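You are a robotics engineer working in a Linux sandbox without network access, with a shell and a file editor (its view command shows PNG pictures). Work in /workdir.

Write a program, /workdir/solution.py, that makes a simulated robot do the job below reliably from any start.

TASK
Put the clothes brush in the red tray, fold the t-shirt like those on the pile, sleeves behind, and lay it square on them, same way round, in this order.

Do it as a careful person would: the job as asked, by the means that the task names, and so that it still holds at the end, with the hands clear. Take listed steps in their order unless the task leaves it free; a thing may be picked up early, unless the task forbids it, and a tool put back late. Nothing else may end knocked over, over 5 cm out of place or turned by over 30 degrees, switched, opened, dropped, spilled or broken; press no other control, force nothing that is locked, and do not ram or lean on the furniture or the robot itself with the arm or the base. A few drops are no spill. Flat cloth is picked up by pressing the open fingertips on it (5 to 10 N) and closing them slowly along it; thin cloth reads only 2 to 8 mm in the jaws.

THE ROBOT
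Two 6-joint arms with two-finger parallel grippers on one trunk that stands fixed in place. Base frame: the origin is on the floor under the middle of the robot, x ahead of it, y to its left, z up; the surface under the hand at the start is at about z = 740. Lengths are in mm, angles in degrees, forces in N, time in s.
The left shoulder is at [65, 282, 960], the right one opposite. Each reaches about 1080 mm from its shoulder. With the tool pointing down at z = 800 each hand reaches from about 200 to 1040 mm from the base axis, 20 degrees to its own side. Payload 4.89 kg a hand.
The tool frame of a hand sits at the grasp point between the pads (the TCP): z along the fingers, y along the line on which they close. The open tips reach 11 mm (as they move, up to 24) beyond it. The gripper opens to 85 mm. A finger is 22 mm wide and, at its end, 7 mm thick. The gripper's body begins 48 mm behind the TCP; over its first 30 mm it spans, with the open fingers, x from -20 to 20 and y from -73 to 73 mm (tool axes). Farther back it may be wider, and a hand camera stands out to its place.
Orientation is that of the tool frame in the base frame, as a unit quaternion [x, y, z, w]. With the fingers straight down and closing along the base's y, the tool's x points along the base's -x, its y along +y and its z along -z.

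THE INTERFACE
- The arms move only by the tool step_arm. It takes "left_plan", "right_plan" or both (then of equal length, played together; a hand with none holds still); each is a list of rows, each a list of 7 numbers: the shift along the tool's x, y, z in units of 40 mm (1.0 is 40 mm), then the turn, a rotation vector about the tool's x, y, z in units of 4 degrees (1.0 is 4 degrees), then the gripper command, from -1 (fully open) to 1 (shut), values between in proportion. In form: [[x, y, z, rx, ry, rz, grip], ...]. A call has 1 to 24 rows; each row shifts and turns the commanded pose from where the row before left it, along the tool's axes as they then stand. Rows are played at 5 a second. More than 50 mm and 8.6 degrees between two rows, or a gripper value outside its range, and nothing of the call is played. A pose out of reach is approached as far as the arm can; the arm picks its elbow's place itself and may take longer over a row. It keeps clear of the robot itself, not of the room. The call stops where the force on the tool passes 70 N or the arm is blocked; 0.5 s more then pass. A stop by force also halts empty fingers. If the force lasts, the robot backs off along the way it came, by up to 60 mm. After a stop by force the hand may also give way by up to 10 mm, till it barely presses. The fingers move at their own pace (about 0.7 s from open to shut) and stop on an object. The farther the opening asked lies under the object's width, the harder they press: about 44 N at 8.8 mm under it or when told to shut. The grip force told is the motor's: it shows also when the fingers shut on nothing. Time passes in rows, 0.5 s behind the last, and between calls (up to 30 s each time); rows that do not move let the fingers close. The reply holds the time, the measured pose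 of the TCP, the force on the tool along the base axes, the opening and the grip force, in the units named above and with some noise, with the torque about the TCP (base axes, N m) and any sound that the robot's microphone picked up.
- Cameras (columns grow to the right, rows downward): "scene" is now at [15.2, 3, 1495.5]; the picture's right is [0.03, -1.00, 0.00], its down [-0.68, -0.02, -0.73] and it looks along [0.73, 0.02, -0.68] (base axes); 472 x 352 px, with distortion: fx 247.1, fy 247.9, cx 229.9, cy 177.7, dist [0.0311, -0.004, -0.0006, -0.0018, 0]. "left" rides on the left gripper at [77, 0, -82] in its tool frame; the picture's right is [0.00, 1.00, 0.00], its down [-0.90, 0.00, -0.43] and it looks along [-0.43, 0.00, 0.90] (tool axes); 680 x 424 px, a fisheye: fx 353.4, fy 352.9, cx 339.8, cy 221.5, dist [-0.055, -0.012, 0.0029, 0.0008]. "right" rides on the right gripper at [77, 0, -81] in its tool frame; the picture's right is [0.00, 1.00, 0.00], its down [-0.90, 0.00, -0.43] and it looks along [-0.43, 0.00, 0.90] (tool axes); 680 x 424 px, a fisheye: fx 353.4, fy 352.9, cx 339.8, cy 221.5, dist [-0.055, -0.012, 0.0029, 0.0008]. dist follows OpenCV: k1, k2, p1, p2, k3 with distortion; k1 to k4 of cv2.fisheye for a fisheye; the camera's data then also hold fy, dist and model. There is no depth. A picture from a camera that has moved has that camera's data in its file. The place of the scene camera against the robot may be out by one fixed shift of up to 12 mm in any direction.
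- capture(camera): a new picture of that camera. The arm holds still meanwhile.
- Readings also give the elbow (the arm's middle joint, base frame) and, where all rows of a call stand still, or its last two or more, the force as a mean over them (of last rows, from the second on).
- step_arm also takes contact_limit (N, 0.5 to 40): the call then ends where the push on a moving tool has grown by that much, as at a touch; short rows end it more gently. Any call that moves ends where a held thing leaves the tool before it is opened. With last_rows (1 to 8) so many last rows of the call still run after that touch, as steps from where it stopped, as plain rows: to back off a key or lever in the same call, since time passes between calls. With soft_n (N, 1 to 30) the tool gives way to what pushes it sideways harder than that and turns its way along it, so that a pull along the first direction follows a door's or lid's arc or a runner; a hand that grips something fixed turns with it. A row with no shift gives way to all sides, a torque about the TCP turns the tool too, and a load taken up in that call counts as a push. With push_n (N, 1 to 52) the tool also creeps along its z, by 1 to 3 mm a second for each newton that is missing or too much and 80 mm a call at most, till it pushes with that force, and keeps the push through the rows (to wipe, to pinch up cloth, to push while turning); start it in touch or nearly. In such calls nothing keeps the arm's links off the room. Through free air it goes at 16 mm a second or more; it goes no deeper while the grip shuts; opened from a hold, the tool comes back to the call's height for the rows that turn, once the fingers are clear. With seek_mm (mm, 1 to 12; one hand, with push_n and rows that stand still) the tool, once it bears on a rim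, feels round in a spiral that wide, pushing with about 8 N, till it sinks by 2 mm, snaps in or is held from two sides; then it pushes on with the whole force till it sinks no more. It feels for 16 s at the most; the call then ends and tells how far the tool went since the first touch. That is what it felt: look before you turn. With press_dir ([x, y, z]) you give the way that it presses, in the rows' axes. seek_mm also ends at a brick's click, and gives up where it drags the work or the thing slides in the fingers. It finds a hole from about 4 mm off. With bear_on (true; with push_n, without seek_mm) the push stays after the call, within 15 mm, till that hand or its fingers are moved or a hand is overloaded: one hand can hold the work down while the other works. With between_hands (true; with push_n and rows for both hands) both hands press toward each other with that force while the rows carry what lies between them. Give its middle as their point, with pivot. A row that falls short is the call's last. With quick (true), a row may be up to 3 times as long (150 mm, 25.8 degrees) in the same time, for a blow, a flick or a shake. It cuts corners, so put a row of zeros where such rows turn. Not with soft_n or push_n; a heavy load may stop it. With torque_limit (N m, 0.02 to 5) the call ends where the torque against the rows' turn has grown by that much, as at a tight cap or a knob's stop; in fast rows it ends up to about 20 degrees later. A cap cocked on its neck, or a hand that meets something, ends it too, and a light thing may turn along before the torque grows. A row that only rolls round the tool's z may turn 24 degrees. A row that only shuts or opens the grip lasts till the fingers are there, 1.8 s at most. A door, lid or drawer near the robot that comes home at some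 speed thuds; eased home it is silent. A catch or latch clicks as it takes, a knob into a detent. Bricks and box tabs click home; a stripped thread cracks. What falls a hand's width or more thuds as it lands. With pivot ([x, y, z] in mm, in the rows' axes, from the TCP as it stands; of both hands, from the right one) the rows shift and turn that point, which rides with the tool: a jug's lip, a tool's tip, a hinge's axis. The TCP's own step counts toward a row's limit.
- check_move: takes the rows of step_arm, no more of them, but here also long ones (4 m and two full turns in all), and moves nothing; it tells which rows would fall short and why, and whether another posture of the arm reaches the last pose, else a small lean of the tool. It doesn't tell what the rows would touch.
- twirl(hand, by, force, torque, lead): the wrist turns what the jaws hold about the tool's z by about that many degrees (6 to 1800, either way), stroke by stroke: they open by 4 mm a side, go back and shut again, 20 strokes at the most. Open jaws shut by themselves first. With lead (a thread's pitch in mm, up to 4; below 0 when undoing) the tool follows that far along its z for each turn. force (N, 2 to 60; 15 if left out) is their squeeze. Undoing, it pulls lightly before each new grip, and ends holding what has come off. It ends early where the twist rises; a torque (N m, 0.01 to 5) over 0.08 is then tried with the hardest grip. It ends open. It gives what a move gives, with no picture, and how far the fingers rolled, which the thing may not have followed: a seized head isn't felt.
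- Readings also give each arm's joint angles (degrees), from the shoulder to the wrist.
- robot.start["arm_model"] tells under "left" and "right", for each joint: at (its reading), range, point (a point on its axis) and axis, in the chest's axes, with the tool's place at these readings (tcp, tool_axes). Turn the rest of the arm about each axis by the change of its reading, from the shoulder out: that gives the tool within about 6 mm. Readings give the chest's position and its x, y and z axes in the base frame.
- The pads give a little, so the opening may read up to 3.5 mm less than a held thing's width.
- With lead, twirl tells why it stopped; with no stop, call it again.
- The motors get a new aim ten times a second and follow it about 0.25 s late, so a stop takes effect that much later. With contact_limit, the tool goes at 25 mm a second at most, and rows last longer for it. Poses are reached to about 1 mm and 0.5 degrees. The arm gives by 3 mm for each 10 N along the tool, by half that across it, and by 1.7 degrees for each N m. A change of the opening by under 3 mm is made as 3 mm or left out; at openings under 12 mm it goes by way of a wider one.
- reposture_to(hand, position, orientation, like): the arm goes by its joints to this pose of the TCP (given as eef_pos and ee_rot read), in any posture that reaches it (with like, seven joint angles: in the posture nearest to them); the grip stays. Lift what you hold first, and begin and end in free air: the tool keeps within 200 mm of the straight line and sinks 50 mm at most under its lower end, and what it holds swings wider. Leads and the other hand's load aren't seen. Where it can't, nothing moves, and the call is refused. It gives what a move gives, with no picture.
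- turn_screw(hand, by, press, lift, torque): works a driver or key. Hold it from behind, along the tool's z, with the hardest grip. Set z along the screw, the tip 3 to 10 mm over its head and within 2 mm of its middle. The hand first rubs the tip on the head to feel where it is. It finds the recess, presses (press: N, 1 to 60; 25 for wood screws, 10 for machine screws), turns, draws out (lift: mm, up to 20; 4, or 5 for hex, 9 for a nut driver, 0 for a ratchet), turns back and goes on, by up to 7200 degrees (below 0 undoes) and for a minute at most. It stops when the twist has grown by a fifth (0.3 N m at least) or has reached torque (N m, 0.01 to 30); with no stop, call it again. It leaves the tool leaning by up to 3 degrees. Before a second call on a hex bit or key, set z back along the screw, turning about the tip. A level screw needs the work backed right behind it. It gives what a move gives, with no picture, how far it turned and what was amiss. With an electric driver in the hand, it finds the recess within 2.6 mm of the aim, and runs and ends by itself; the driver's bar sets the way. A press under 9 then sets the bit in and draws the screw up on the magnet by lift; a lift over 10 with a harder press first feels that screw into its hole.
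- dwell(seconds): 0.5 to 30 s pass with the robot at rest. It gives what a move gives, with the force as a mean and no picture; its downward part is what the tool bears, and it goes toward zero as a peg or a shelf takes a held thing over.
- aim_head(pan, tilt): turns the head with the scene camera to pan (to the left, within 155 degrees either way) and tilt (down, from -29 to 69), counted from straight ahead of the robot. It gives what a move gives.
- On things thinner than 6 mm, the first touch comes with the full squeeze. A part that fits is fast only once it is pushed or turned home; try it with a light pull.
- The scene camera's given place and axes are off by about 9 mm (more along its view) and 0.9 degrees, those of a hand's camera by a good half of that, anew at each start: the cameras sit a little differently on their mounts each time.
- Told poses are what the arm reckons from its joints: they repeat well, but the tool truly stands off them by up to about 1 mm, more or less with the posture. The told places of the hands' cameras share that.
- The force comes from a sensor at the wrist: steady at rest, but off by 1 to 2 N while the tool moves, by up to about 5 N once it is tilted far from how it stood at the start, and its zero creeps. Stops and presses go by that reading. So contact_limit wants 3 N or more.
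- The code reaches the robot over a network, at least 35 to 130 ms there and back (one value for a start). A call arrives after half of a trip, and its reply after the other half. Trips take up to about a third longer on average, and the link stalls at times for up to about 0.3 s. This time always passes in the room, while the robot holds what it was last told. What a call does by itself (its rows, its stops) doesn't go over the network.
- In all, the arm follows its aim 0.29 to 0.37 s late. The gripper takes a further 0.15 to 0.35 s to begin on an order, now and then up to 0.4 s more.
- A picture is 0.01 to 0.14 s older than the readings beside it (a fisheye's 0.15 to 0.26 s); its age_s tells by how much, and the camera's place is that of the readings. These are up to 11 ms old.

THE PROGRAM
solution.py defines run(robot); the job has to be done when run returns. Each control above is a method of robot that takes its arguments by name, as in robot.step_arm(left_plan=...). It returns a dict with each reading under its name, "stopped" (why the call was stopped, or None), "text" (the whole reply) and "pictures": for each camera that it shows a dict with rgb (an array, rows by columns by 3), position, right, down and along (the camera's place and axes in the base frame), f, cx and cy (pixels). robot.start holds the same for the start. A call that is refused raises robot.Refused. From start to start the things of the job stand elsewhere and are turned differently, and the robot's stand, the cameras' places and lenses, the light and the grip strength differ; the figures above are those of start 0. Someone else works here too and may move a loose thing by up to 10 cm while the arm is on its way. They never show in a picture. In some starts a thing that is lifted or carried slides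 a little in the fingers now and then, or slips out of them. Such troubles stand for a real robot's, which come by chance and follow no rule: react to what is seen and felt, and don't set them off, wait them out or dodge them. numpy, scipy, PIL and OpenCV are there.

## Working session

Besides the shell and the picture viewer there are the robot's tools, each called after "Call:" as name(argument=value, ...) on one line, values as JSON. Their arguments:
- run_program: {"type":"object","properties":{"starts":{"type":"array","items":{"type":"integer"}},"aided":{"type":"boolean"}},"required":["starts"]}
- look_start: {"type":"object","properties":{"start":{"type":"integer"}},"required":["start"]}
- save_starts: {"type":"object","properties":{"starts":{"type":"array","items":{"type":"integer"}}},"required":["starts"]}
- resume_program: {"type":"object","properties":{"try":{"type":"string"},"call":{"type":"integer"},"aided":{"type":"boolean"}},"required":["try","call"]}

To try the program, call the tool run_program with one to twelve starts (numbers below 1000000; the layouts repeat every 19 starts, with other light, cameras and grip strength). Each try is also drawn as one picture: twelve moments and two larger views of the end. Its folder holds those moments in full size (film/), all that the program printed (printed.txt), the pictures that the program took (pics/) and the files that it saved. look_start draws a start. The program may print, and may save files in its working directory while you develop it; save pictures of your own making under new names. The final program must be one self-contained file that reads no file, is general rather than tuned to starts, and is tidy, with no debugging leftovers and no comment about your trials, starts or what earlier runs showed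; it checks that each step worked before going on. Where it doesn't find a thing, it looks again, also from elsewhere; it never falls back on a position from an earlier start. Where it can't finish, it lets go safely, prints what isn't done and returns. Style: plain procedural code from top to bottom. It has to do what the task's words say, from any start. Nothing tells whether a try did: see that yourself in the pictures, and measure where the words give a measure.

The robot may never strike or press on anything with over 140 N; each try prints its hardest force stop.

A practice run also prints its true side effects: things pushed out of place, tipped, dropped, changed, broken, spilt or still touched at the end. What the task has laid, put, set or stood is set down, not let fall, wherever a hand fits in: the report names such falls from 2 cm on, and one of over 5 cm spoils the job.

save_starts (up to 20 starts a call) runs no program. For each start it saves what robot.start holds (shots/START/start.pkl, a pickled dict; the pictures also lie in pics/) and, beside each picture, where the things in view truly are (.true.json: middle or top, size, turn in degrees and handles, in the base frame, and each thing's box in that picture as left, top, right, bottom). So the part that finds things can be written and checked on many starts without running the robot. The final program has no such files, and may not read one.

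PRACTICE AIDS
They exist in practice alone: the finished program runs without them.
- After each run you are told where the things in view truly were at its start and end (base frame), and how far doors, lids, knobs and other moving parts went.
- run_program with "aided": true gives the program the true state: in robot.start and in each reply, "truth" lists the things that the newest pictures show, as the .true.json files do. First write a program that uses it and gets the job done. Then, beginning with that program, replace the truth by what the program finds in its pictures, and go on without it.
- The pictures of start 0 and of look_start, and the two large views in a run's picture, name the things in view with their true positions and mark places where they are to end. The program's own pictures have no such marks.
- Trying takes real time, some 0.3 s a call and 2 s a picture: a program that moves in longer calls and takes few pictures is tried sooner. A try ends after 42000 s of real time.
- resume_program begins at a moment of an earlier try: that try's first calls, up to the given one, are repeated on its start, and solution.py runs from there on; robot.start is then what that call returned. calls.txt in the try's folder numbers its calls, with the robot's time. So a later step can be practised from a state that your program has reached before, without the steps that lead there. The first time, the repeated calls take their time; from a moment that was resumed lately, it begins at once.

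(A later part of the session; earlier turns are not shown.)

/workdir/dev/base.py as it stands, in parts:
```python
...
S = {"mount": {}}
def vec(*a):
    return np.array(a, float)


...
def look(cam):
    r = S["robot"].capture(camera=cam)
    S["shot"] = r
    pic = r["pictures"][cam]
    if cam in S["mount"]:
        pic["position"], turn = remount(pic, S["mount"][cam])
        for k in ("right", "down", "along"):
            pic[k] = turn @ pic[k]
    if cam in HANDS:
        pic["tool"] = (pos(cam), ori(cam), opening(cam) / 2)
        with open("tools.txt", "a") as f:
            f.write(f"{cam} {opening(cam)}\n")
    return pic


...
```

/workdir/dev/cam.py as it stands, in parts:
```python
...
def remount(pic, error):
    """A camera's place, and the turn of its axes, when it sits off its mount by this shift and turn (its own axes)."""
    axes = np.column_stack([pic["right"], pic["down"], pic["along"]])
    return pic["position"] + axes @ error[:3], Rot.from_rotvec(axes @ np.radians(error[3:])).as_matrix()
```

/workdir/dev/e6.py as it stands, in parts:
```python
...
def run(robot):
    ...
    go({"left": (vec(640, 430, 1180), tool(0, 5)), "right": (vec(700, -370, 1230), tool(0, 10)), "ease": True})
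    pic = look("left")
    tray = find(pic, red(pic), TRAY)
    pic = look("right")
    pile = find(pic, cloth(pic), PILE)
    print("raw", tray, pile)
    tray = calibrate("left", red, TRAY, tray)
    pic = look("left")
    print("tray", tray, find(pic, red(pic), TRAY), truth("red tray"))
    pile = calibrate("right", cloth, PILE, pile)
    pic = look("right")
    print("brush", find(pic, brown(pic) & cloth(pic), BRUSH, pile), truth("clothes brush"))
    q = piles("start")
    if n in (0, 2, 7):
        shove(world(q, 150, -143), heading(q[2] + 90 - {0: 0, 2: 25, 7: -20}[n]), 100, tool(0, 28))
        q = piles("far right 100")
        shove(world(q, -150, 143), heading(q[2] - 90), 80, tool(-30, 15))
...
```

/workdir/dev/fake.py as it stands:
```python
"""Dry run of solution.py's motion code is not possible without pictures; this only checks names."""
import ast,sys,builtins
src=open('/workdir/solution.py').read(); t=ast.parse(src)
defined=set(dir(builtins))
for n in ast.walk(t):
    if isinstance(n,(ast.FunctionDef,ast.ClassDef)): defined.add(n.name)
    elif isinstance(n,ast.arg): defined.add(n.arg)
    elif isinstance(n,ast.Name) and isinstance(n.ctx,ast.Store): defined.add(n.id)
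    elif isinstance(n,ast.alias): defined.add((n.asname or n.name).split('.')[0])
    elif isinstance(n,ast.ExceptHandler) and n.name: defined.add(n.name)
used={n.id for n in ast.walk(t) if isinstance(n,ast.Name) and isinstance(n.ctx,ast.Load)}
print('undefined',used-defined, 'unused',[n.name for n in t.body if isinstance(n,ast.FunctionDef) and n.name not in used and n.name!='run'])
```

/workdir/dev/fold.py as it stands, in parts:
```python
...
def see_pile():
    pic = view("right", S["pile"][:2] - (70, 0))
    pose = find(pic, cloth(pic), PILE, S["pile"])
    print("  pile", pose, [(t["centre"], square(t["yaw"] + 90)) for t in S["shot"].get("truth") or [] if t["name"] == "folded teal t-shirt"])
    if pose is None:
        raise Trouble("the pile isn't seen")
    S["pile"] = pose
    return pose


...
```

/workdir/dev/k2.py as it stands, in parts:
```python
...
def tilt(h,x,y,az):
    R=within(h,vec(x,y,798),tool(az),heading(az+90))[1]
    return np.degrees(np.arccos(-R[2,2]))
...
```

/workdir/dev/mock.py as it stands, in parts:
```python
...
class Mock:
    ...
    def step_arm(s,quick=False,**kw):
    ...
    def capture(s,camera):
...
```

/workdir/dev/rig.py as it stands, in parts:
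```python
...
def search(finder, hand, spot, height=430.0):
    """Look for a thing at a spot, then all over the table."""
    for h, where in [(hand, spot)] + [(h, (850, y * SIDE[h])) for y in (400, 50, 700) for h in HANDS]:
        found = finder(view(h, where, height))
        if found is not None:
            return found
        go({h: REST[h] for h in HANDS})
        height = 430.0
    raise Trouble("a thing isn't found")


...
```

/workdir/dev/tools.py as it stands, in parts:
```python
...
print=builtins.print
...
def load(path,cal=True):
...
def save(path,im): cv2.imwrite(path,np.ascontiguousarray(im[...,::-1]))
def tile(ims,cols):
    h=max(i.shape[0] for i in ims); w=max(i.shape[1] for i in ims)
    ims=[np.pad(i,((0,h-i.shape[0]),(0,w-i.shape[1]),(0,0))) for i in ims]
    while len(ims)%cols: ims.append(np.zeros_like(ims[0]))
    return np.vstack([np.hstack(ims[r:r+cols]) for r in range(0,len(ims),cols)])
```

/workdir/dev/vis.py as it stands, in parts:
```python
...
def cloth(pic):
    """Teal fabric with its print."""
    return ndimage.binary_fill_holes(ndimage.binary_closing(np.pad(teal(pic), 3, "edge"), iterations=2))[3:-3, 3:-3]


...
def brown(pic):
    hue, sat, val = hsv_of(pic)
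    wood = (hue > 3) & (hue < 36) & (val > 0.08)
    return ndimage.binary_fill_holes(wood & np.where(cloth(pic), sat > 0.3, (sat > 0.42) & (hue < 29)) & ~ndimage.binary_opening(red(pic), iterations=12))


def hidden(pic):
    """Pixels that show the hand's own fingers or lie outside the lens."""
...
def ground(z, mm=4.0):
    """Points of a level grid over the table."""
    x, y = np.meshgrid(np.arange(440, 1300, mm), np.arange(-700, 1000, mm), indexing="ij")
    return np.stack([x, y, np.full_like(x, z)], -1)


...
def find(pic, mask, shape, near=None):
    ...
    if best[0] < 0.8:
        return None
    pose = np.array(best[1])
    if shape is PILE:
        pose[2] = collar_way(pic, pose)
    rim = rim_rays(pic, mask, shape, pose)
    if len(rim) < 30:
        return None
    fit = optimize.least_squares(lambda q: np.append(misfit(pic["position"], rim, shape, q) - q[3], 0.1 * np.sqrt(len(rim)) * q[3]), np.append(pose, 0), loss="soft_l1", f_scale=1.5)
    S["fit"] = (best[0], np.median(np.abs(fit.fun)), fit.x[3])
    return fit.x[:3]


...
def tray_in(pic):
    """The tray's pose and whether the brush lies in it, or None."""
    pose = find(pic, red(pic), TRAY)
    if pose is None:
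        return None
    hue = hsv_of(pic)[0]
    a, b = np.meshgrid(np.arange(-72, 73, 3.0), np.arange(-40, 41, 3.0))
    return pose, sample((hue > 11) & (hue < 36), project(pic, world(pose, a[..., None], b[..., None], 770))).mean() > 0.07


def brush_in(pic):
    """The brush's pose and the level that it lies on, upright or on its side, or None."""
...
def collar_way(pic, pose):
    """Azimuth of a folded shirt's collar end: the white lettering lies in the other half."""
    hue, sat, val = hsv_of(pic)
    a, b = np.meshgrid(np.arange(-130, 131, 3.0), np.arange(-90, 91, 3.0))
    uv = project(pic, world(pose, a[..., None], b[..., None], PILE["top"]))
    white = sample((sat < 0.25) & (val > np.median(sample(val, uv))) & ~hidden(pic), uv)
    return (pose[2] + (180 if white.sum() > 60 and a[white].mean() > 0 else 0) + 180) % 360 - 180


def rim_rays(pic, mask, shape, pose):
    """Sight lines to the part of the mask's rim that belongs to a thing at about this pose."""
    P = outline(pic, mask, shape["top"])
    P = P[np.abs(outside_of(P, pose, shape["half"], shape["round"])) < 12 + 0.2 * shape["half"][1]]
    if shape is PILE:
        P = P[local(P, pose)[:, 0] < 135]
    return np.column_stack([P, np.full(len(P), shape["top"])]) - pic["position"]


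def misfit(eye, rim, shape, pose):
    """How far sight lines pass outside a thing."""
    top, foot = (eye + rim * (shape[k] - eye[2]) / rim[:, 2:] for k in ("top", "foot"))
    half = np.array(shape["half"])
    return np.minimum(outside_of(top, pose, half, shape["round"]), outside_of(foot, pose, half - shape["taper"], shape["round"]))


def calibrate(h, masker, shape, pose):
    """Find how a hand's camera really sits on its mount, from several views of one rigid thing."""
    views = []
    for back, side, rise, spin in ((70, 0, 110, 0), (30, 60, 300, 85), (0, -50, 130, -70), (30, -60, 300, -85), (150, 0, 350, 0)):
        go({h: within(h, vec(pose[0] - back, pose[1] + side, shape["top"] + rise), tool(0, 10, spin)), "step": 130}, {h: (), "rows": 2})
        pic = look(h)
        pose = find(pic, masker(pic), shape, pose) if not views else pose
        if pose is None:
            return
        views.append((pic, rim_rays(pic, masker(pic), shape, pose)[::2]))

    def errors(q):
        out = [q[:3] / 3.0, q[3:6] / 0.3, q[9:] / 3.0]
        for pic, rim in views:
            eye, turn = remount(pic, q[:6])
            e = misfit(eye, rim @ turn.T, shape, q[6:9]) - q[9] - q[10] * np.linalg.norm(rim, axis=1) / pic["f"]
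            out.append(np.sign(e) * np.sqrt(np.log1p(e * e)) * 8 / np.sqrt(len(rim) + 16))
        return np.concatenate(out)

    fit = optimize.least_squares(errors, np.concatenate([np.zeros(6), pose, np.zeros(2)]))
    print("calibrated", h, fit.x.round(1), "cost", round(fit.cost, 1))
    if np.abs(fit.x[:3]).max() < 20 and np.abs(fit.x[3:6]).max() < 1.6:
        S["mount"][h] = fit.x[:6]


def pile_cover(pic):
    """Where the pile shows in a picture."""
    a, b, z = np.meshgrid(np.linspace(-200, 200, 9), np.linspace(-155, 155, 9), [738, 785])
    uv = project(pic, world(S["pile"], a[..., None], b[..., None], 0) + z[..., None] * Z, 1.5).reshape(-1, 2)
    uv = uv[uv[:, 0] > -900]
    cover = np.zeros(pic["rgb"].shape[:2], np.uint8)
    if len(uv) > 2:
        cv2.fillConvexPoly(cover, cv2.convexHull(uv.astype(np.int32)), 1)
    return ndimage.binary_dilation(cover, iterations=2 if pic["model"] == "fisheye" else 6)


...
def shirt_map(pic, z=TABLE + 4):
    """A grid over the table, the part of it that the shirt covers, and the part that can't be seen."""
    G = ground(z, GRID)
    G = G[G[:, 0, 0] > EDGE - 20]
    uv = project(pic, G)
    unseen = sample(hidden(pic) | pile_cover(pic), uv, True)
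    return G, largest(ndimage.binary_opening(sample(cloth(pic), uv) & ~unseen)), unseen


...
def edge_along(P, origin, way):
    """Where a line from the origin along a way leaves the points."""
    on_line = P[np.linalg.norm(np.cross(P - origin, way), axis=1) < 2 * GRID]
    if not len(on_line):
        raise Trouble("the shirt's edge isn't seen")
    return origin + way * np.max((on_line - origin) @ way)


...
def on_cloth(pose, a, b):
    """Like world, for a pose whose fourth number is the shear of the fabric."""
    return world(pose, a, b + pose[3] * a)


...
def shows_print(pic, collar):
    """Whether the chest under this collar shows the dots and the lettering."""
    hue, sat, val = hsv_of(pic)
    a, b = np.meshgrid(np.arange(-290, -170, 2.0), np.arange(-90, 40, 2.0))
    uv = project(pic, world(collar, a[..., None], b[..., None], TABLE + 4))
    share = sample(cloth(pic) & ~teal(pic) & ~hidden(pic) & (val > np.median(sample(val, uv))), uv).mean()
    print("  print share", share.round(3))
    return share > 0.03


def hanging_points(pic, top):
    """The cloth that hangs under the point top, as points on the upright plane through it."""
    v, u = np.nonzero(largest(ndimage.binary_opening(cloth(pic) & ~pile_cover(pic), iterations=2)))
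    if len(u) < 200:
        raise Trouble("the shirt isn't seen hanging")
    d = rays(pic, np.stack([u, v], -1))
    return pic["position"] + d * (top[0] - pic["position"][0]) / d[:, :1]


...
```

```bash
cd /workdir/dev && cat > t4.py <<'EOF'
from tools import *
ims=[]
S['pile']=vec(927,-342,-12)
for n in ('056','059','063'):
    pic=load(f'/workdir/runs/021_start6/pics/{n}_left')
    print(n,brush_in(pic),S.get('fit'))
    im=pic['rgb'].copy(); m=brown(pic); im2=im.copy(); im2[m]=(255,0,255); im2[hidden(pic)]//=2
    ims+=[im,im2]
save('/workdir/v/a.png',tile(ims,2))
EOF
python3 t4.py
```

```text
056 (array([675.27610096, 273.8337079 ,  33.10962871]), 740.0) (np.float32(1.4020972), np.float64(0.7297448455462668), np.float64(-0.5886185891497967))
059 None (np.float32(1.4020972), np.float64(0.7297448455462668), np.float64(-0.5886185891497967))
063 (array([725.95508169, 439.10605279, -84.38702898]), 740.0) (np.float32(1.0550283), np.float64(0.6734932725000453), np.float64(4.228526771863872))
```

View /workdir/v/a.png

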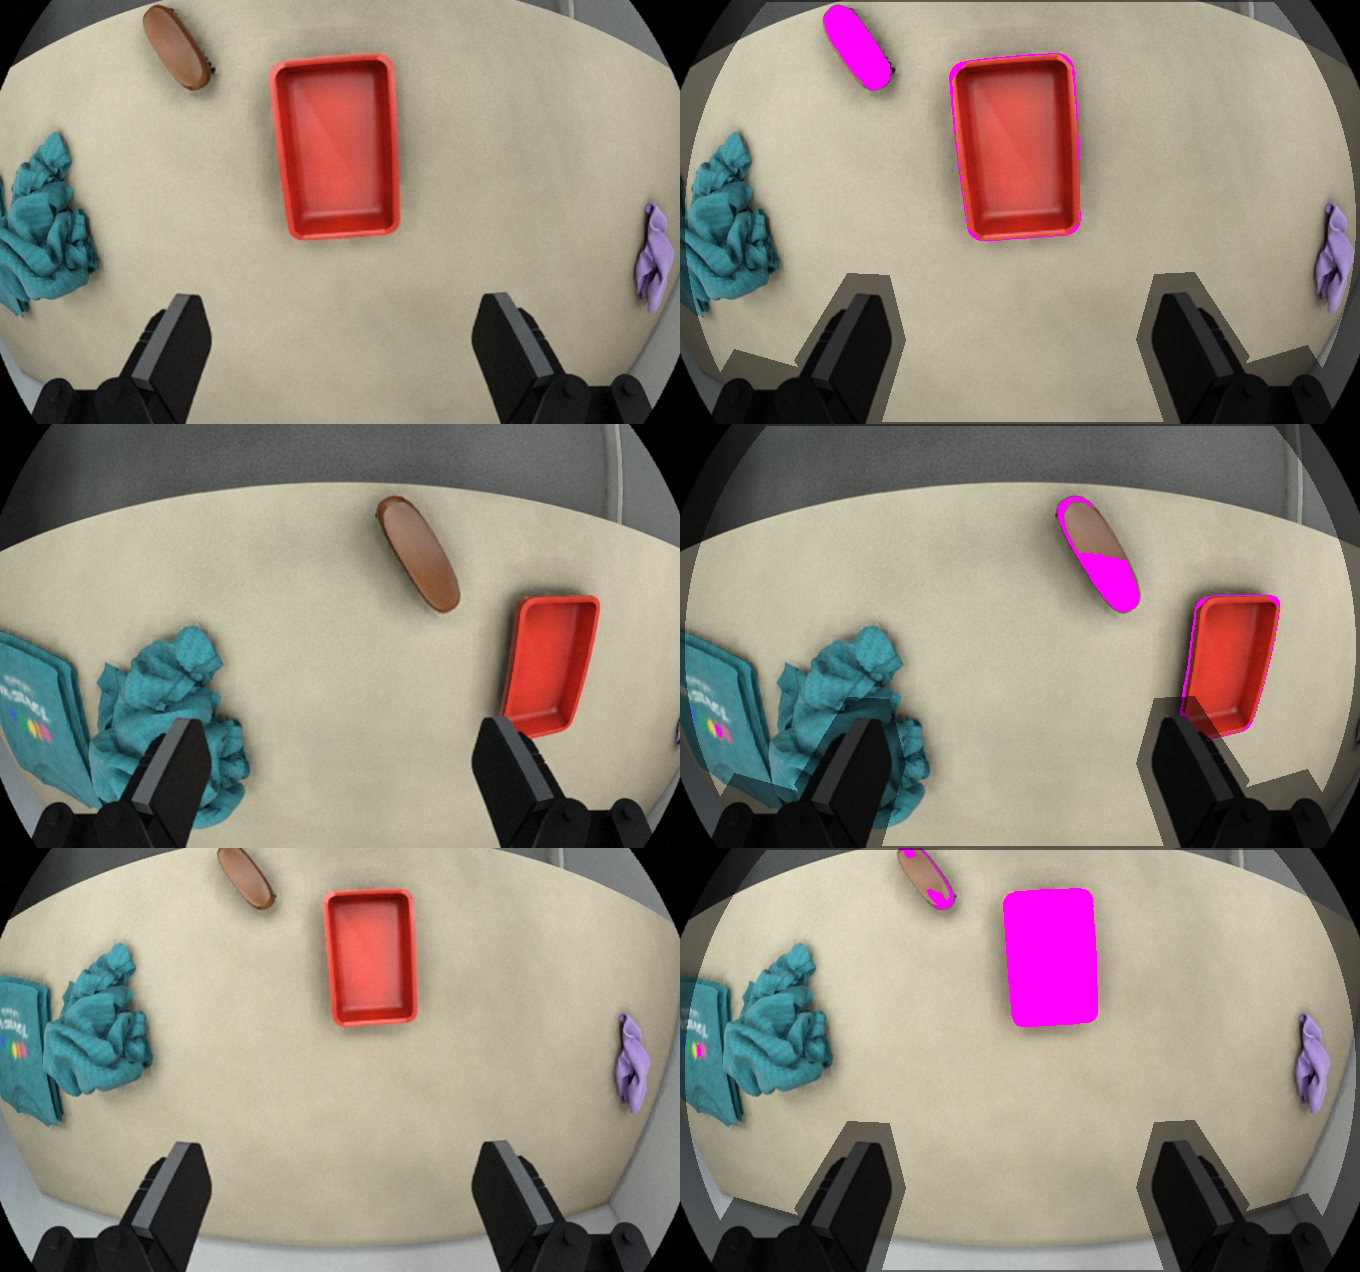

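```bash
mkdir -p /workdir/dev/src && cd /workdir/dev/src && cat > a_head.py <<'EOF'
"""Put the clothes brush in the red tray, fold the t-shirt, and lay it square on the pile.

The tray is slid aside to make room, and the pile is slid to where both hands reach it; both are put back at the end.
The crumpled shirt is passed from tip to tip till it hangs by its sleeves, laid out face up, and folded across. Held
along its right fold line, it is then laid on the pile in a zigzag, which folds both sides and the sleeves behind it.

Lengths are in mm and angles in degrees. A flat pose is (x, y, azimuth); a runs along it and b to its left.
"""
import cv2
import numpy as np
from scipy import ndimage, optimize
from scipy.spatial.transform import Rotation as Rot, Slerp

HANDS = ("left", "right")
SIDE = {"left": 1.0, "right": -1.0}
OTHER = {"left": "right", "right": "left"}
X, Y, Z = np.eye(3)
DOWN = np.diag([-1.0, 1.0, -1.0])
OPEN, SHUT = -1.0, 1.0

# The table's top and front edge, and the top of the pile and of a shirt on it.
TABLE, EDGE, PILE_TOP, STACK_TOP = 740.0, 610.0, 779.0, 798.0
GRID = 3.0

# Shapes of the rigid things: half sizes, corner radius, the heights of their outlines, and how they narrow downward.
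PILE = {"half": (182.0, 137.0), "round": 14.0, "top": 777.0, "foot": 745.0, "taper": 0.0}
TRAY = {"half": (92.0, 57.0), "round": 14.0, "top": 774.0, "foot": 742.0, "taper": 9.0}
BRUSH = {"half": (58.0, 18.5), "round": 18.0, "top": 805.0, "foot": 795.0, "taper": 0.0}
TIPPED_BRUSH = {"half": (56.0, 8.0), "round": 7.0, "top": 815.0, "foot": 785.0, "taper": 0.0}

# The shirt: pieces of its outline, its print, and its folds.
NECKLINE = np.array([(-76, -230), (-48, -170), (-14, -88), (-2, -74), (-14, -57), (-22, -30), (-24, 5), (-18, 48)], float)
HEM_CORNERS = {"left": np.array([(310, 6), (0, 0), (0, -200)], float),
               "right": np.array([(0, 200), (0, 0), (310, -6)], float)}
DOT_HUES = ((300, 355), (5, 36), (38, 75), (100, 160), (208, 250))
DOTS_TO_COLLAR = 208.0
HEM_TO_FOLD = 340.0
FOLD_LINE = -146.0
LENGTH, WIDTH = 360.0, 284.0

# Places to work at, chosen by the reach of the arms.
TRAY_ASIDE = np.array([740.0, 880.0, 10.0])
FLAT_Y = 130.0
HALF_FOLD = np.array([645.0, 225.0, -4.0])

# What is known: the robot, its last reply, the grips asked for, the cameras' errors, and where the things are.
S = {}


class Trouble(Exception):
    """A step did not go as planned."""


# ---------------------------------------------------------------- geometry

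def vec(*numbers):
    return np.array(numbers, float)


def unit(v):
    return v / (np.linalg.norm(v) + 1e-12)


def rot(axis, degrees):
    return Rot.from_rotvec(unit(axis) * np.radians(degrees)).as_matrix()


def heading(degrees):
    return vec(np.cos(np.radians(degrees)), np.sin(np.radians(degrees)), 0)


def azimuth(v):
    return np.degrees(np.arctan2(v[1], v[0]))


def wrap(degrees):
    return (degrees + 180) % 360 - 180


def square(degrees):
    """The azimuth of a thing that looks the same from both ends, taken within 90 degrees of straight ahead."""
    return (degrees + 90) % 180 - 90


def local(P, pose):
    """Points in the axes of a flat pose."""
    return (P[..., :2] - pose[:2]) @ rot(Z, pose[2])[:2, :2]


def world(pose, a, b, z=TABLE):
    return vec(pose[0], pose[1], z) + a * heading(pose[2]) + b * heading(pose[2] + 90)


def outside_of(P, pose, half, radius=0.0):
    """How far points lie outside a rectangle with round corners."""
    d = np.abs(local(P, pose)) - half + radius
    return np.linalg.norm(np.maximum(d, 0), axis=-1) + np.minimum(d.max(-1), 0) - radius


def off_pile(P):
    return outside_of(P, S["pile"], PILE["half"])


def nearest(P, p):
    return P[np.argmin(np.linalg.norm(P - p, axis=1))]


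def farthest(P, way):
    """The tip of the points that lies farthest along a way."""
    reach = P @ way
    return nearest(P, P[reach > reach.max() - 4].mean(0))


# ---------------------------------------------------------------- the arms

def tool(az=0.0, tilt=0.0, spin=0.0):
    """Tool axes that lean from straight down by tilt toward the azimuth az; without spin the jaws close across the lean."""
    return rot(Z, az) @ rot(Y, -tilt) @ DOWN @ rot(Z, spin)


def gap(mm):
    """The gripper command for an opening."""
    return 1.0 - mm / 42.5


def arm_base(h):
    return vec(60, 420 * SIDE[h], 960)


def spare_reach(h, p, R):
    """How much of the arm's length is left at a tool pose; below zero it is out of reach."""
    wrist = p - 242.0 * R[:, 2] - arm_base(h)
    az = azimuth(wrist) + SIDE[h] * np.degrees(np.arcsin(134.0 / max(np.hypot(*wrist[:2]), 135.0)))
    forearm_end = wrist - 100.0 * unit(np.cross(R[:, 2], heading(az + 90)))
    return 817.0 - np.hypot(forearm_end @ heading(az), forearm_end[2])


def within(h, p, R, axis=None):
    """The pose with the tool leaning outward (about the axis, if given) as little as the arm needs to reach it."""
    across = np.cross((p - arm_base(h)) * vec(1, 1, 0), Z)
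    axis = across if axis is None else axis * np.sign(axis @ across)
    leans = [rot(axis, angle) @ R for angle in range(0, 101, 2)]
    return p, leans[np.argmax([min(spare_reach(h, p, Q), 14.0) for Q in leans])]


def reachable(h, p, R):
    """This pose, or one close to it that the arm reaches."""
    if spare_reach(h, p, R) < 4:
        p, R = within(h, p, R)
        p = p + max(4 - spare_reach(h, p, R), 0) * unit(arm_base(h) - p)
    return p, R


def pos(h):
    return np.array(S["reply"][h + "_eef_pos"], float)


def ori(h):
    return Rot.from_quat(S["reply"][h + "_ee_rot"]).as_matrix()


def fingertips(h):
    return pos(h) + 24 * ori(h)[:, 2]


def span():
    return np.linalg.norm(pos("left") - pos("right"))


def opening(h):
    return S["reply"][h + "_opening"]


def holds(h):
    return S["grip"][h] == SHUT and opening(h) > 0.6


def step(plans, **options):
    """One call of step_arm; plans holds the rows of each hand that moves."""
    try:
        S["reply"] = S["robot"].step_arm(**{h + "_plan": rows for h, rows in plans.items()}, **options)
    except S["robot"].Refused as refusal:
        raise Trouble(f"a move is refused ({refusal})")
    S["grip"].update({h: rows[-1][6] for h, rows in plans.items()})
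    return S["reply"]["stopped"] or ""


def rows_for(h, path):
    """Rows that take a hand from where it is through a path of (position, axes, grip)."""
    p, R = pos(h), ori(h)
    rows = []
    for q, Q, grip in path:
        turn = np.degrees(Rot.from_matrix(R.T @ Q).as_rotvec())
        rows.append([float(x) for x in (*R.T @ (q - p) / 40.0, *turn / 4.0, np.clip(grip, -1, 1))])
        p, R = q, Q
    return rows


def between(a, b, t):
    return a[0] + (b[0] - a[0]) * t, Slerp([0, 1], Rot.from_matrix([a[1], b[1]]))(min(t, 1.0)).as_matrix()


def rows_needed(a, b, mm):
    angle = np.degrees(Rot.from_matrix(a[1].T @ b[1]).magnitude())
    return max(np.linalg.norm(b[0] - a[0]) / mm, angle / (0.17 * mm), 0.5)


def plan(frames, mm):
    """Paths of the hands through key frames."""
    hands = [h for h in HANDS if any(h in frame for frame in frames)]
    now = {h: (pos(h), ori(h), S["grip"][h]) for h in hands}
    paths = {h: [now[h]] for h in hands}
    for frame in frames:
        goal = {h: [old if new is None else new for old, new in zip(now[h], (*frame.get(h, ()), None, None, None))]
                for h in hands}
        n = frame.get("rows") or int(np.ceil(max(rows_needed(now[h], goal[h], frame.get("mm", mm)) for h in hands)))
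        for t in np.arange(1, n + 1) / n:
            row = {h: reachable(h, *between(now[h], goal[h], t)) if h in frame else paths[h][-1] for h in hands}
            parts = int(np.ceil(max(rows_needed(paths[h][-1], row[h], 145.0) for h in hands)))
            for h in hands:
                paths[h] += [(*between(paths[h][-1], row[h], (i + 1) / parts), goal[h][2]) for i in range(parts)]
        now = goal
    return {h: path[1:] for h, path in paths.items()}


def go(*frames, **options):
    """Move through key frames, and raise Trouble if a hand loses its hold or, with no options given, doesn't get there.

    A frame gives (position, axes, grip) for each hand that moves; what is None or left out stays as it is.
    Its "mm" is the longest way a row, or its "rows" the number of rows.
    """
    paths = plan(frames, 40.0 if options else 100.0)
    for first in range(0, len(next(iter(paths.values()))), 24):
        parts = {h: path[first:first + 24] for h, path in paths.items()}
        plans = {h: rows_for(h, part) for h, part in parts.items()}
        rows = np.vstack(list(plans.values()))
        quick = np.linalg.norm(rows[:, :3], axis=1).max() > 1.24 or np.linalg.norm(rows[:, 3:6], axis=1).max() > 2.13
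        held = [h for h, part in parts.items() if holds(h) and all(grip == SHUT for _, _, grip in part)]
        stopped = step(plans, **options, **({"quick": True} if quick else {}))
        miss = max(np.linalg.norm(pos(h) - part[-1][0]) for h, part in parts.items())
        log(f"   rows {len(rows) // len(plans)} quick {quick} clock {S['reply']['clock']} miss {miss:.0f}", stopped)  # DEV
        if "left the tool" in stopped or not all(map(holds, held)):
            raise Trouble("the hold is lost")
        if options and stopped:
            return
        if not options and (stopped or miss > 25):
            raise Trouble(stopped or "a hand fell short")


def wait(rows=1):
    """A frame in which both hands stand still."""
    return {"left": (), "right": (), "rows": rows}


def rest(*hands):
    """A frame that takes hands out of the way, open."""
    return {**{h: (vec(560, 20 + 500 * SIDE[h], 1080), tool(0, 10), OPEN) for h in hands}, "mm": 130}


def hover(h, spot, az=0.0, height=250.0):
    """Where a hand that is turned to the azimuth az sees a spot of the table, clear of its own fingers."""
    p = vec(spot[0], spot[1], TABLE + height)
    for _ in range(8):
        R = within(h, p, tool(az))[1]
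        eye, sight = p + R @ vec(77, 0, -82), R @ vec(-0.23, 0, 1)
        p[:2] += 0.35 * (spot[:2] - (eye + sight * (TABLE - eye[2]) / sight[2])[:2])
    return (*within(h, p, tool(az)), OPEN)


def let_go(h, width, rise=110):
    go({h: (None, None, gap(width)), "rows": 1}, {h: (pos(h) + 40 * Z,), "mm": 40}, {h: (pos(h) + rise * Z,)})


def lower_to_touch(h, z):
    """Set down what the hand holds; it should touch with the hand at about the height z."""
    go({h: (vec(*pos(h)[:2], z - 12),)}, contact_limit=4)


def drag(h, p, az, grip, shift, force):
    """Press the fingertips on the point p of a thing and slide it over the table."""
    R = within(h, p + 80 * Z, tool(az), heading(az + 90))[1]
    go({h: (p + 80 * Z, R, grip)}, {h: (p + 32 * Z,), "mm": 30}, {h: (p + (8 if grip == OPEN else 24) * Z,), "mm": 8})
    go({h: (), "rows": 2}, {h: (pos(h) + shift + 3 * unit(shift),), "mm": 18}, push_n=force, press_dir=list(-R[2]))
    step({h: rows_for(h, [(pos(h) + 30 * Z, R, grip)])})


EOF
cat > b_vision.py <<'EOF'
# ---------------------------------------------------------------- the cameras

def project(pic, P, widest=1.15):
    """Pixels of points; those out of sight get pixels far outside the picture."""
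    d = P - pic["position"]
    x, y, z = d @ pic["right"], d @ pic["down"], d @ pic["along"]
    k = pic["dist"]
    if pic["model"] == "fisheye":
        r = np.hypot(x, y) + 1e-9
        t = np.arctan2(r, z)
        s = t * (1 + k[0] * t**2 + k[1] * t**4 + k[2] * t**6 + k[3] * t**8) / r
        u, v = x * s, y * s
        seen = t < widest
    else:
        seen = (z > 1) & (np.hypot(x, y) < 1.9 * z)
        x, y = x / np.maximum(z, 1), y / np.maximum(z, 1)
        r2 = x * x + y * y
        s = 1 + k[0] * r2 + k[1] * r2**2 + k[4] * r2**3
        u = x * s + 2 * k[2] * x * y + k[3] * (r2 + 2 * x * x)
        v = y * s + k[2] * (r2 + 2 * y * y) + 2 * k[3] * x * y
    uv = np.stack([u * pic["f"] + pic["cx"], v * pic["fy"] + pic["cy"]], -1)
    return np.where(seen[..., None], uv, -1000.0)


def rays(pic, uv):
    """Sight lines through a list of pixels."""
    K = np.array([[pic["f"], 0, pic["cx"]], [0, pic["fy"], pic["cy"]], [0, 0, 1]])
    undistort = cv2.fisheye.undistortPoints if pic["model"] == "fisheye" else cv2.undistortPoints
    n = undistort(np.array(uv, float).reshape(-1, 1, 2), K, np.array(pic["dist"], float))[:, 0]
    return n[:, :1] * pic["right"] + n[:, 1:] * pic["down"] + pic["along"]


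def remount(pic, error):
    """A camera's place, and the turn of its axes, when it sits off its mount by this shift and turn (its own axes)."""
    axes = np.column_stack([pic["right"], pic["down"], pic["along"]])
    return pic["position"] + axes @ error[:3], Rot.from_rotvec(axes @ np.radians(error[3:])).as_matrix()


def hidden_by(h, pic):
    """Pixels of a hand's camera that show its own fingers or lie at the rim of the lens."""
    v, u = np.indices(pic["rgb"].shape[:2])
    hidden = (np.hypot(u - pic["cx"], v - pic["cy"]) > 0.95 * pic["f"]).astype(np.uint8)
    half = opening(h) / 2
    tip = 27 - 0.3 * half
    boxes = ((14, (half - 2, half + 13), (-25, tip)), (17, (half - 2, half + 32), (-50, tip - 44)), (20, (-2, 75), (-60, -46)))
    for x, ys, zs in boxes:
        for side in (-1, 1):
            box = np.array([(a, side * b, c) for a in (-x, x) for b in ys for c in zs]) @ ori(h).T + pos(h)
            cv2.fillConvexPoly(hidden, cv2.convexHull(project(pic, box, 1.5).astype(np.int32)), 1)
    hidden[:2] = hidden[-2:] = hidden[:, :2] = hidden[:, -2:] = 1
    return hidden > 0


def look(camera):
    """A new picture, with the camera's place corrected, its colours, and for a hand what it can't see."""
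    shot = S["robot"].capture(camera=camera)  # DEV
    S["truth"] = shot.get("truth")  # DEV
    pic = shot["pictures"][camera]  # DEV
    pic = S["robot"].capture(camera=camera)["pictures"][camera]  # FINAL
    if camera in S["mount"]:
        pic["position"], turn = remount(pic, S["mount"][camera])
        pic.update({axis: turn @ pic[axis] for axis in ("right", "down", "along")})
    pic["smooth"] = cv2.GaussianBlur(pic["rgb"].astype(np.float32) / 255, (0, 0), 0.8)
    pic["hsv"] = cv2.split(cv2.cvtColor(pic["smooth"], cv2.COLOR_RGB2HSV))
    if camera in HANDS:
        pic["hidden"] = hidden_by(camera, pic)
        open("tools.txt", "a").write(f"{camera} {opening(camera)}\n")  # DEV
    return pic


def view(h, spot, height=430.0):
    go({h: hover(h, spot, 0, height), "mm": 130}, {h: (), "rows": 1})
    return look(h)


def sample(image, uv, outside=False):
    u, v = np.rint(uv[..., 0]).astype(int), np.rint(uv[..., 1]).astype(int)
    inside = (u >= 0) & (v >= 0) & (u < image.shape[1]) & (v < image.shape[0])
    return np.where(inside, image[np.clip(v, 0, image.shape[0] - 1), np.clip(u, 0, image.shape[1] - 1)], outside)


def ground(z, mm, front=440.0):
    """Points of a level grid over the table."""
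    x, y = np.meshgrid(np.arange(front, 1300, mm), np.arange(-700, 1000, mm), indexing="ij")
    return np.stack([x, y, np.full_like(x, z)], -1)


def patch(pose, a, b, z):
    """Points of a level grid in the axes of a flat pose."""
    return world(pose, a[:, None, None], b[None, :, None], z)


def largest(mask):
    labels = ndimage.label(mask)[0]
    return labels == np.bincount(labels.ravel(), minlength=2)[1:].argmax() + 1


# ---------------------------------------------------------------- colours

def teal(pic):
    hue, sat, val = pic["hsv"]
    return ndimage.binary_opening((hue > 150) & (hue < 199) & (sat > 0.25) & (sat * val > 0.025), np.ones((2, 2)))


def cloth(pic):
    """Teal fabric with its print."""
    return ndimage.binary_fill_holes(ndimage.binary_closing(np.pad(teal(pic), 3, "edge"), iterations=2))[3:-3, 3:-3]


def red(pic):
    hue, sat, val = pic["hsv"]
    return ndimage.binary_fill_holes(((hue < 18) | (hue > 345)) & (sat > 0.55) & (val > 0.12))


def brown(pic):
    """The brush's wood, which is redder than the table's and less red than the tray."""
    hue, sat, val = pic["hsv"]
    fabric = cloth(pic)
    redness = np.log((pic["smooth"][..., 0] + 0.01) / (pic["smooth"][..., 1] + 0.01))
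    uv = project(pic, ground(TABLE, 15, EDGE + 20)[:35, 15:])
    bare = sample(~fabric & ~pic["hidden"] & (hue > 20) & (hue < 110), uv)
    table = np.median(sample(redness, uv)[bare]) if bare.any() else 0.1
    wood = (hue > 3) & (hue < 36) & (val > 0.08) & np.where(fabric, sat > 0.3, redness > table + 0.16)
    tray = ndimage.binary_dilation(ndimage.binary_opening(red(pic), iterations=12), np.ones((3, 3)), iterations=6)
    return ndimage.binary_fill_holes(ndimage.binary_opening(wood & ~tray, iterations=2))


# ---------------------------------------------------------------- finding the rigid things

def rim_rays(pic, mask, shape, pose):
    """Sight lines to the part of the mask's rim that belongs to a thing at about this pose."""
    fine = cv2.resize(mask.astype(np.uint8), None, fx=3, fy=3, interpolation=cv2.INTER_NEAREST)
    rims = cv2.findContours(fine, cv2.RETR_EXTERNAL, cv2.CHAIN_APPROX_NONE)[0]
    uv = (np.vstack([rim[::3, 0] for rim in rims if len(rim) > 60] + [np.zeros((1, 2))]) - 1) / 3
    d = rays(pic, uv)[~sample(ndimage.binary_dilation(pic["hidden"], iterations=3), uv, True)]
    d = d[d[:, 2] < -0.05]
    d = d * (shape["top"] - pic["position"][2]) / d[:, 2:]
    close = np.abs(outside_of(pic["position"] + d, pose, shape["half"], shape["round"])) < 12 + 0.2 * shape["half"][1]
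    if shape is PILE:
        close &= local(pic["position"] + d, pose)[:, 0] < 135
    return d[close]


def misfit(eye, rim, shape, pose):
    """How far sight lines pass outside a thing."""
    top, foot = (eye + rim * (shape[level] - eye[2]) / rim[:, 2:] for level in ("top", "foot"))
    half = np.array(shape["half"])
    return np.minimum(outside_of(top, pose, half, shape["round"]), outside_of(foot, pose, half - shape["taper"], shape["round"]))


def collar_way(pic, pose):
    """Azimuth of a folded shirt's collar end: the white lettering lies in the other half."""
    hue, sat, val = pic["hsv"]
    a = np.arange(-130, 131, 3.0)
    uv = project(pic, patch(pose, a, np.arange(-90, 91, 3.0), PILE["top"]))
    white = sample((sat < 0.25) & (val > np.median(sample(val, uv))) & ~pic["hidden"], uv).sum(1)
    return wrap(pose[2] + (180 if white.sum() > 60 and white @ a > 0 else 0))


def find(pic, mask, shape, near=None):
    """The flat pose of a thing of known shape that shows as the mask, or None."""
    half, mm = np.array(shape["half"]), 4.0 if shape["half"][0] > 80 else 2.0
    G = ground(shape["top"], mm)
    if near is not None:
        i, j = np.nonzero(np.abs(G[..., :2] - near[:2]).max(-1) < half[0] + 190)
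        G = G[i.min():i.max(), j.min():j.max()]
    uv = project(pic, G)
    votes = np.where(sample(pic["hidden"], uv, True), 0, 2.0 * sample(mask, uv) - 1).astype(np.float32)
    n = int(np.hypot(*half) * 1.25 / mm)
    window = np.stack(np.meshgrid(*[np.arange(-n, n + 1) * mm] * 2, indexing="ij"), -1)
    guesses = []
    for az in np.arange(-90, 90, 7.5):
        d = outside_of(window, vec(0, 0, az), half, shape["round"])
        inner, band = d < 0, (d > 0.08 * half[1]) & (d < 0.35 * half[1])
        kernel = (inner / inner.sum() - 0.6 * band / band.sum()).astype(np.float32)
        score = cv2.filter2D(votes, -1, kernel, borderType=cv2.BORDER_CONSTANT)
        guesses.append((score.max(), *G.reshape(-1, 3)[score.argmax(), :2], az))
    if max(guesses)[0] < 0.8:
        return None
    pose = vec(*max(guesses)[1:])
    if shape is PILE:
        pose[2] = collar_way(pic, pose)
    rim = rim_rays(pic, mask, shape, pose)
    if len(rim) < 30:
        return None

    def errors(q):
        return np.append(misfit(pic["position"], rim, shape, q) - q[3], 0.1 * np.sqrt(len(rim)) * q[3])

    return optimize.least_squares(errors, np.append(pose, 0), loss="soft_l1", f_scale=1.5).x[:3]


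def pile_in(pic):
    return find(pic, cloth(pic), PILE, S.get("pile"))


def tray_in(pic):
    """The tray's pose and whether the brush lies in it, or None."""
    pose = find(pic, red(pic), TRAY)
    if pose is None:
        return None
    hue = pic["hsv"][0]
    inside = patch(pose, np.arange(-72, 73, 3.0), np.arange(-40, 41, 3.0), 770)
    return pose, sample((hue > 11) & (hue < 36), project(pic, inside)).mean() > 0.07


def brush_in(pic):
    """The brush's pose, upright or on its side, and the level that it lies on; or None."""
    wood = brown(pic)
    for shape in (BRUSH, TIPPED_BRUSH):
        for level in (PILE_TOP, TABLE):
            pose = find(pic, wood, {**shape, **{k: shape[k] + level - PILE_TOP for k in ("top", "foot")}})
            if pose is not None and pose[0] > EDGE and (off_pile(pose) < 0) == (level == PILE_TOP):
                return pose, level
    return None


def search(name, finder, hand, spot, height=430.0):
    """Look for a thing at a spot, then all over the table."""
    for h, where in [(hand, spot)] + [(h, (850, y * SIDE[h])) for y in (400, 50, 700) for h in HANDS]:
        found = finder(view(h, where, height))
        if found is not None:
            return found
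        log("  not seen:", name, h, where)  # DEV
        go(rest(*HANDS))
        height = 430.0
    raise Trouble(f"the {name} isn't found")


def see_pile():
    S["pile"] = search("pile", pile_in, "right", S["pile"][:2] - (70, 0))
    log("  pile", S["pile"].round(1), truths("folded teal t-shirt"))  # DEV
    return S["pile"]


def see_tray():
    """Find the tray anew; returns whether the brush lies in it."""
    S["tray"], filled = search("tray", tray_in, "left", S["tray"], 300)
    log("  tray", S["tray"].round(1), filled, truths("red tray"))  # DEV
    return filled


def calibrate(h, colour, shape, pose):
    """Find how a hand's camera really sits on its mount, from several views of one rigid thing."""
    views = []
    for back, side, rise, spin in ((70, 0, 110, 0), (30, 60, 300, 85), (0, -50, 130, -70), (30, -60, 300, -85), (150, 0, 350, 0)):
        p = vec(pose[0] - back, pose[1] + side, shape["top"] + rise)
        go({h: within(h, p, tool(0, 10, spin)), "mm": 130}, {h: (), "rows": 2})
        pic = look(h)
        pose = pose if views else find(pic, colour(pic), shape, pose)
        if pose is None:
            return False
        views.append((pic, rim_rays(pic, colour(pic), shape, pose)[::2]))

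    def errors(q):
        parts = [q[:3] / 3.0, q[3:6] / 0.3, q[9:] / 3.0]
        for pic, rim in views:
            eye, turn = remount(pic, q[:6])
            e = misfit(eye, rim @ turn.T, shape, q[6:9]) - q[9] - q[10] * np.linalg.norm(rim, axis=1) / pic["f"]
            parts.append(np.sign(e) * np.sqrt(np.log1p(e * e)) * 8 / np.sqrt(len(rim) + 16))
        return np.concatenate(parts)

    fit = optimize.least_squares(errors, np.concatenate([np.zeros(6), pose, np.zeros(2)]))
    log("calibrated", h, fit.x.round(1), "cost", round(fit.cost, 1), [len(rim) for _, rim in views])  # DEV
    if min(len(rim) for _, rim in views) > 15 and np.abs(fit.x[:3]).max() < 20 and np.abs(fit.x[3:6]).max() < 1.6:
        S["mount"][h] = fit.x[:6]
    return h in S["mount"]


# ---------------------------------------------------------------- seeing the shirt

def pile_cover(pic):
    """Where the pile shows in a picture."""
    box = [patch(S["pile"], np.linspace(-200, 200, 9), np.linspace(-155, 155, 9), z) for z in (TABLE - 2, PILE_TOP + 6)]
    uv = project(pic, np.reshape(box, (-1, 3)), 1.5)
    uv = uv[uv[:, 0] > -900]
    cover = np.zeros(pic["rgb"].shape[:2], np.uint8)
    if len(uv) > 2:
        cv2.fillConvexPoly(cover, cv2.convexHull(uv.astype(np.int32)), 1)
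    return ndimage.binary_dilation(cover, iterations=2 if pic["model"] == "fisheye" else 6)


def shirt_map(pic, z=TABLE + 4):
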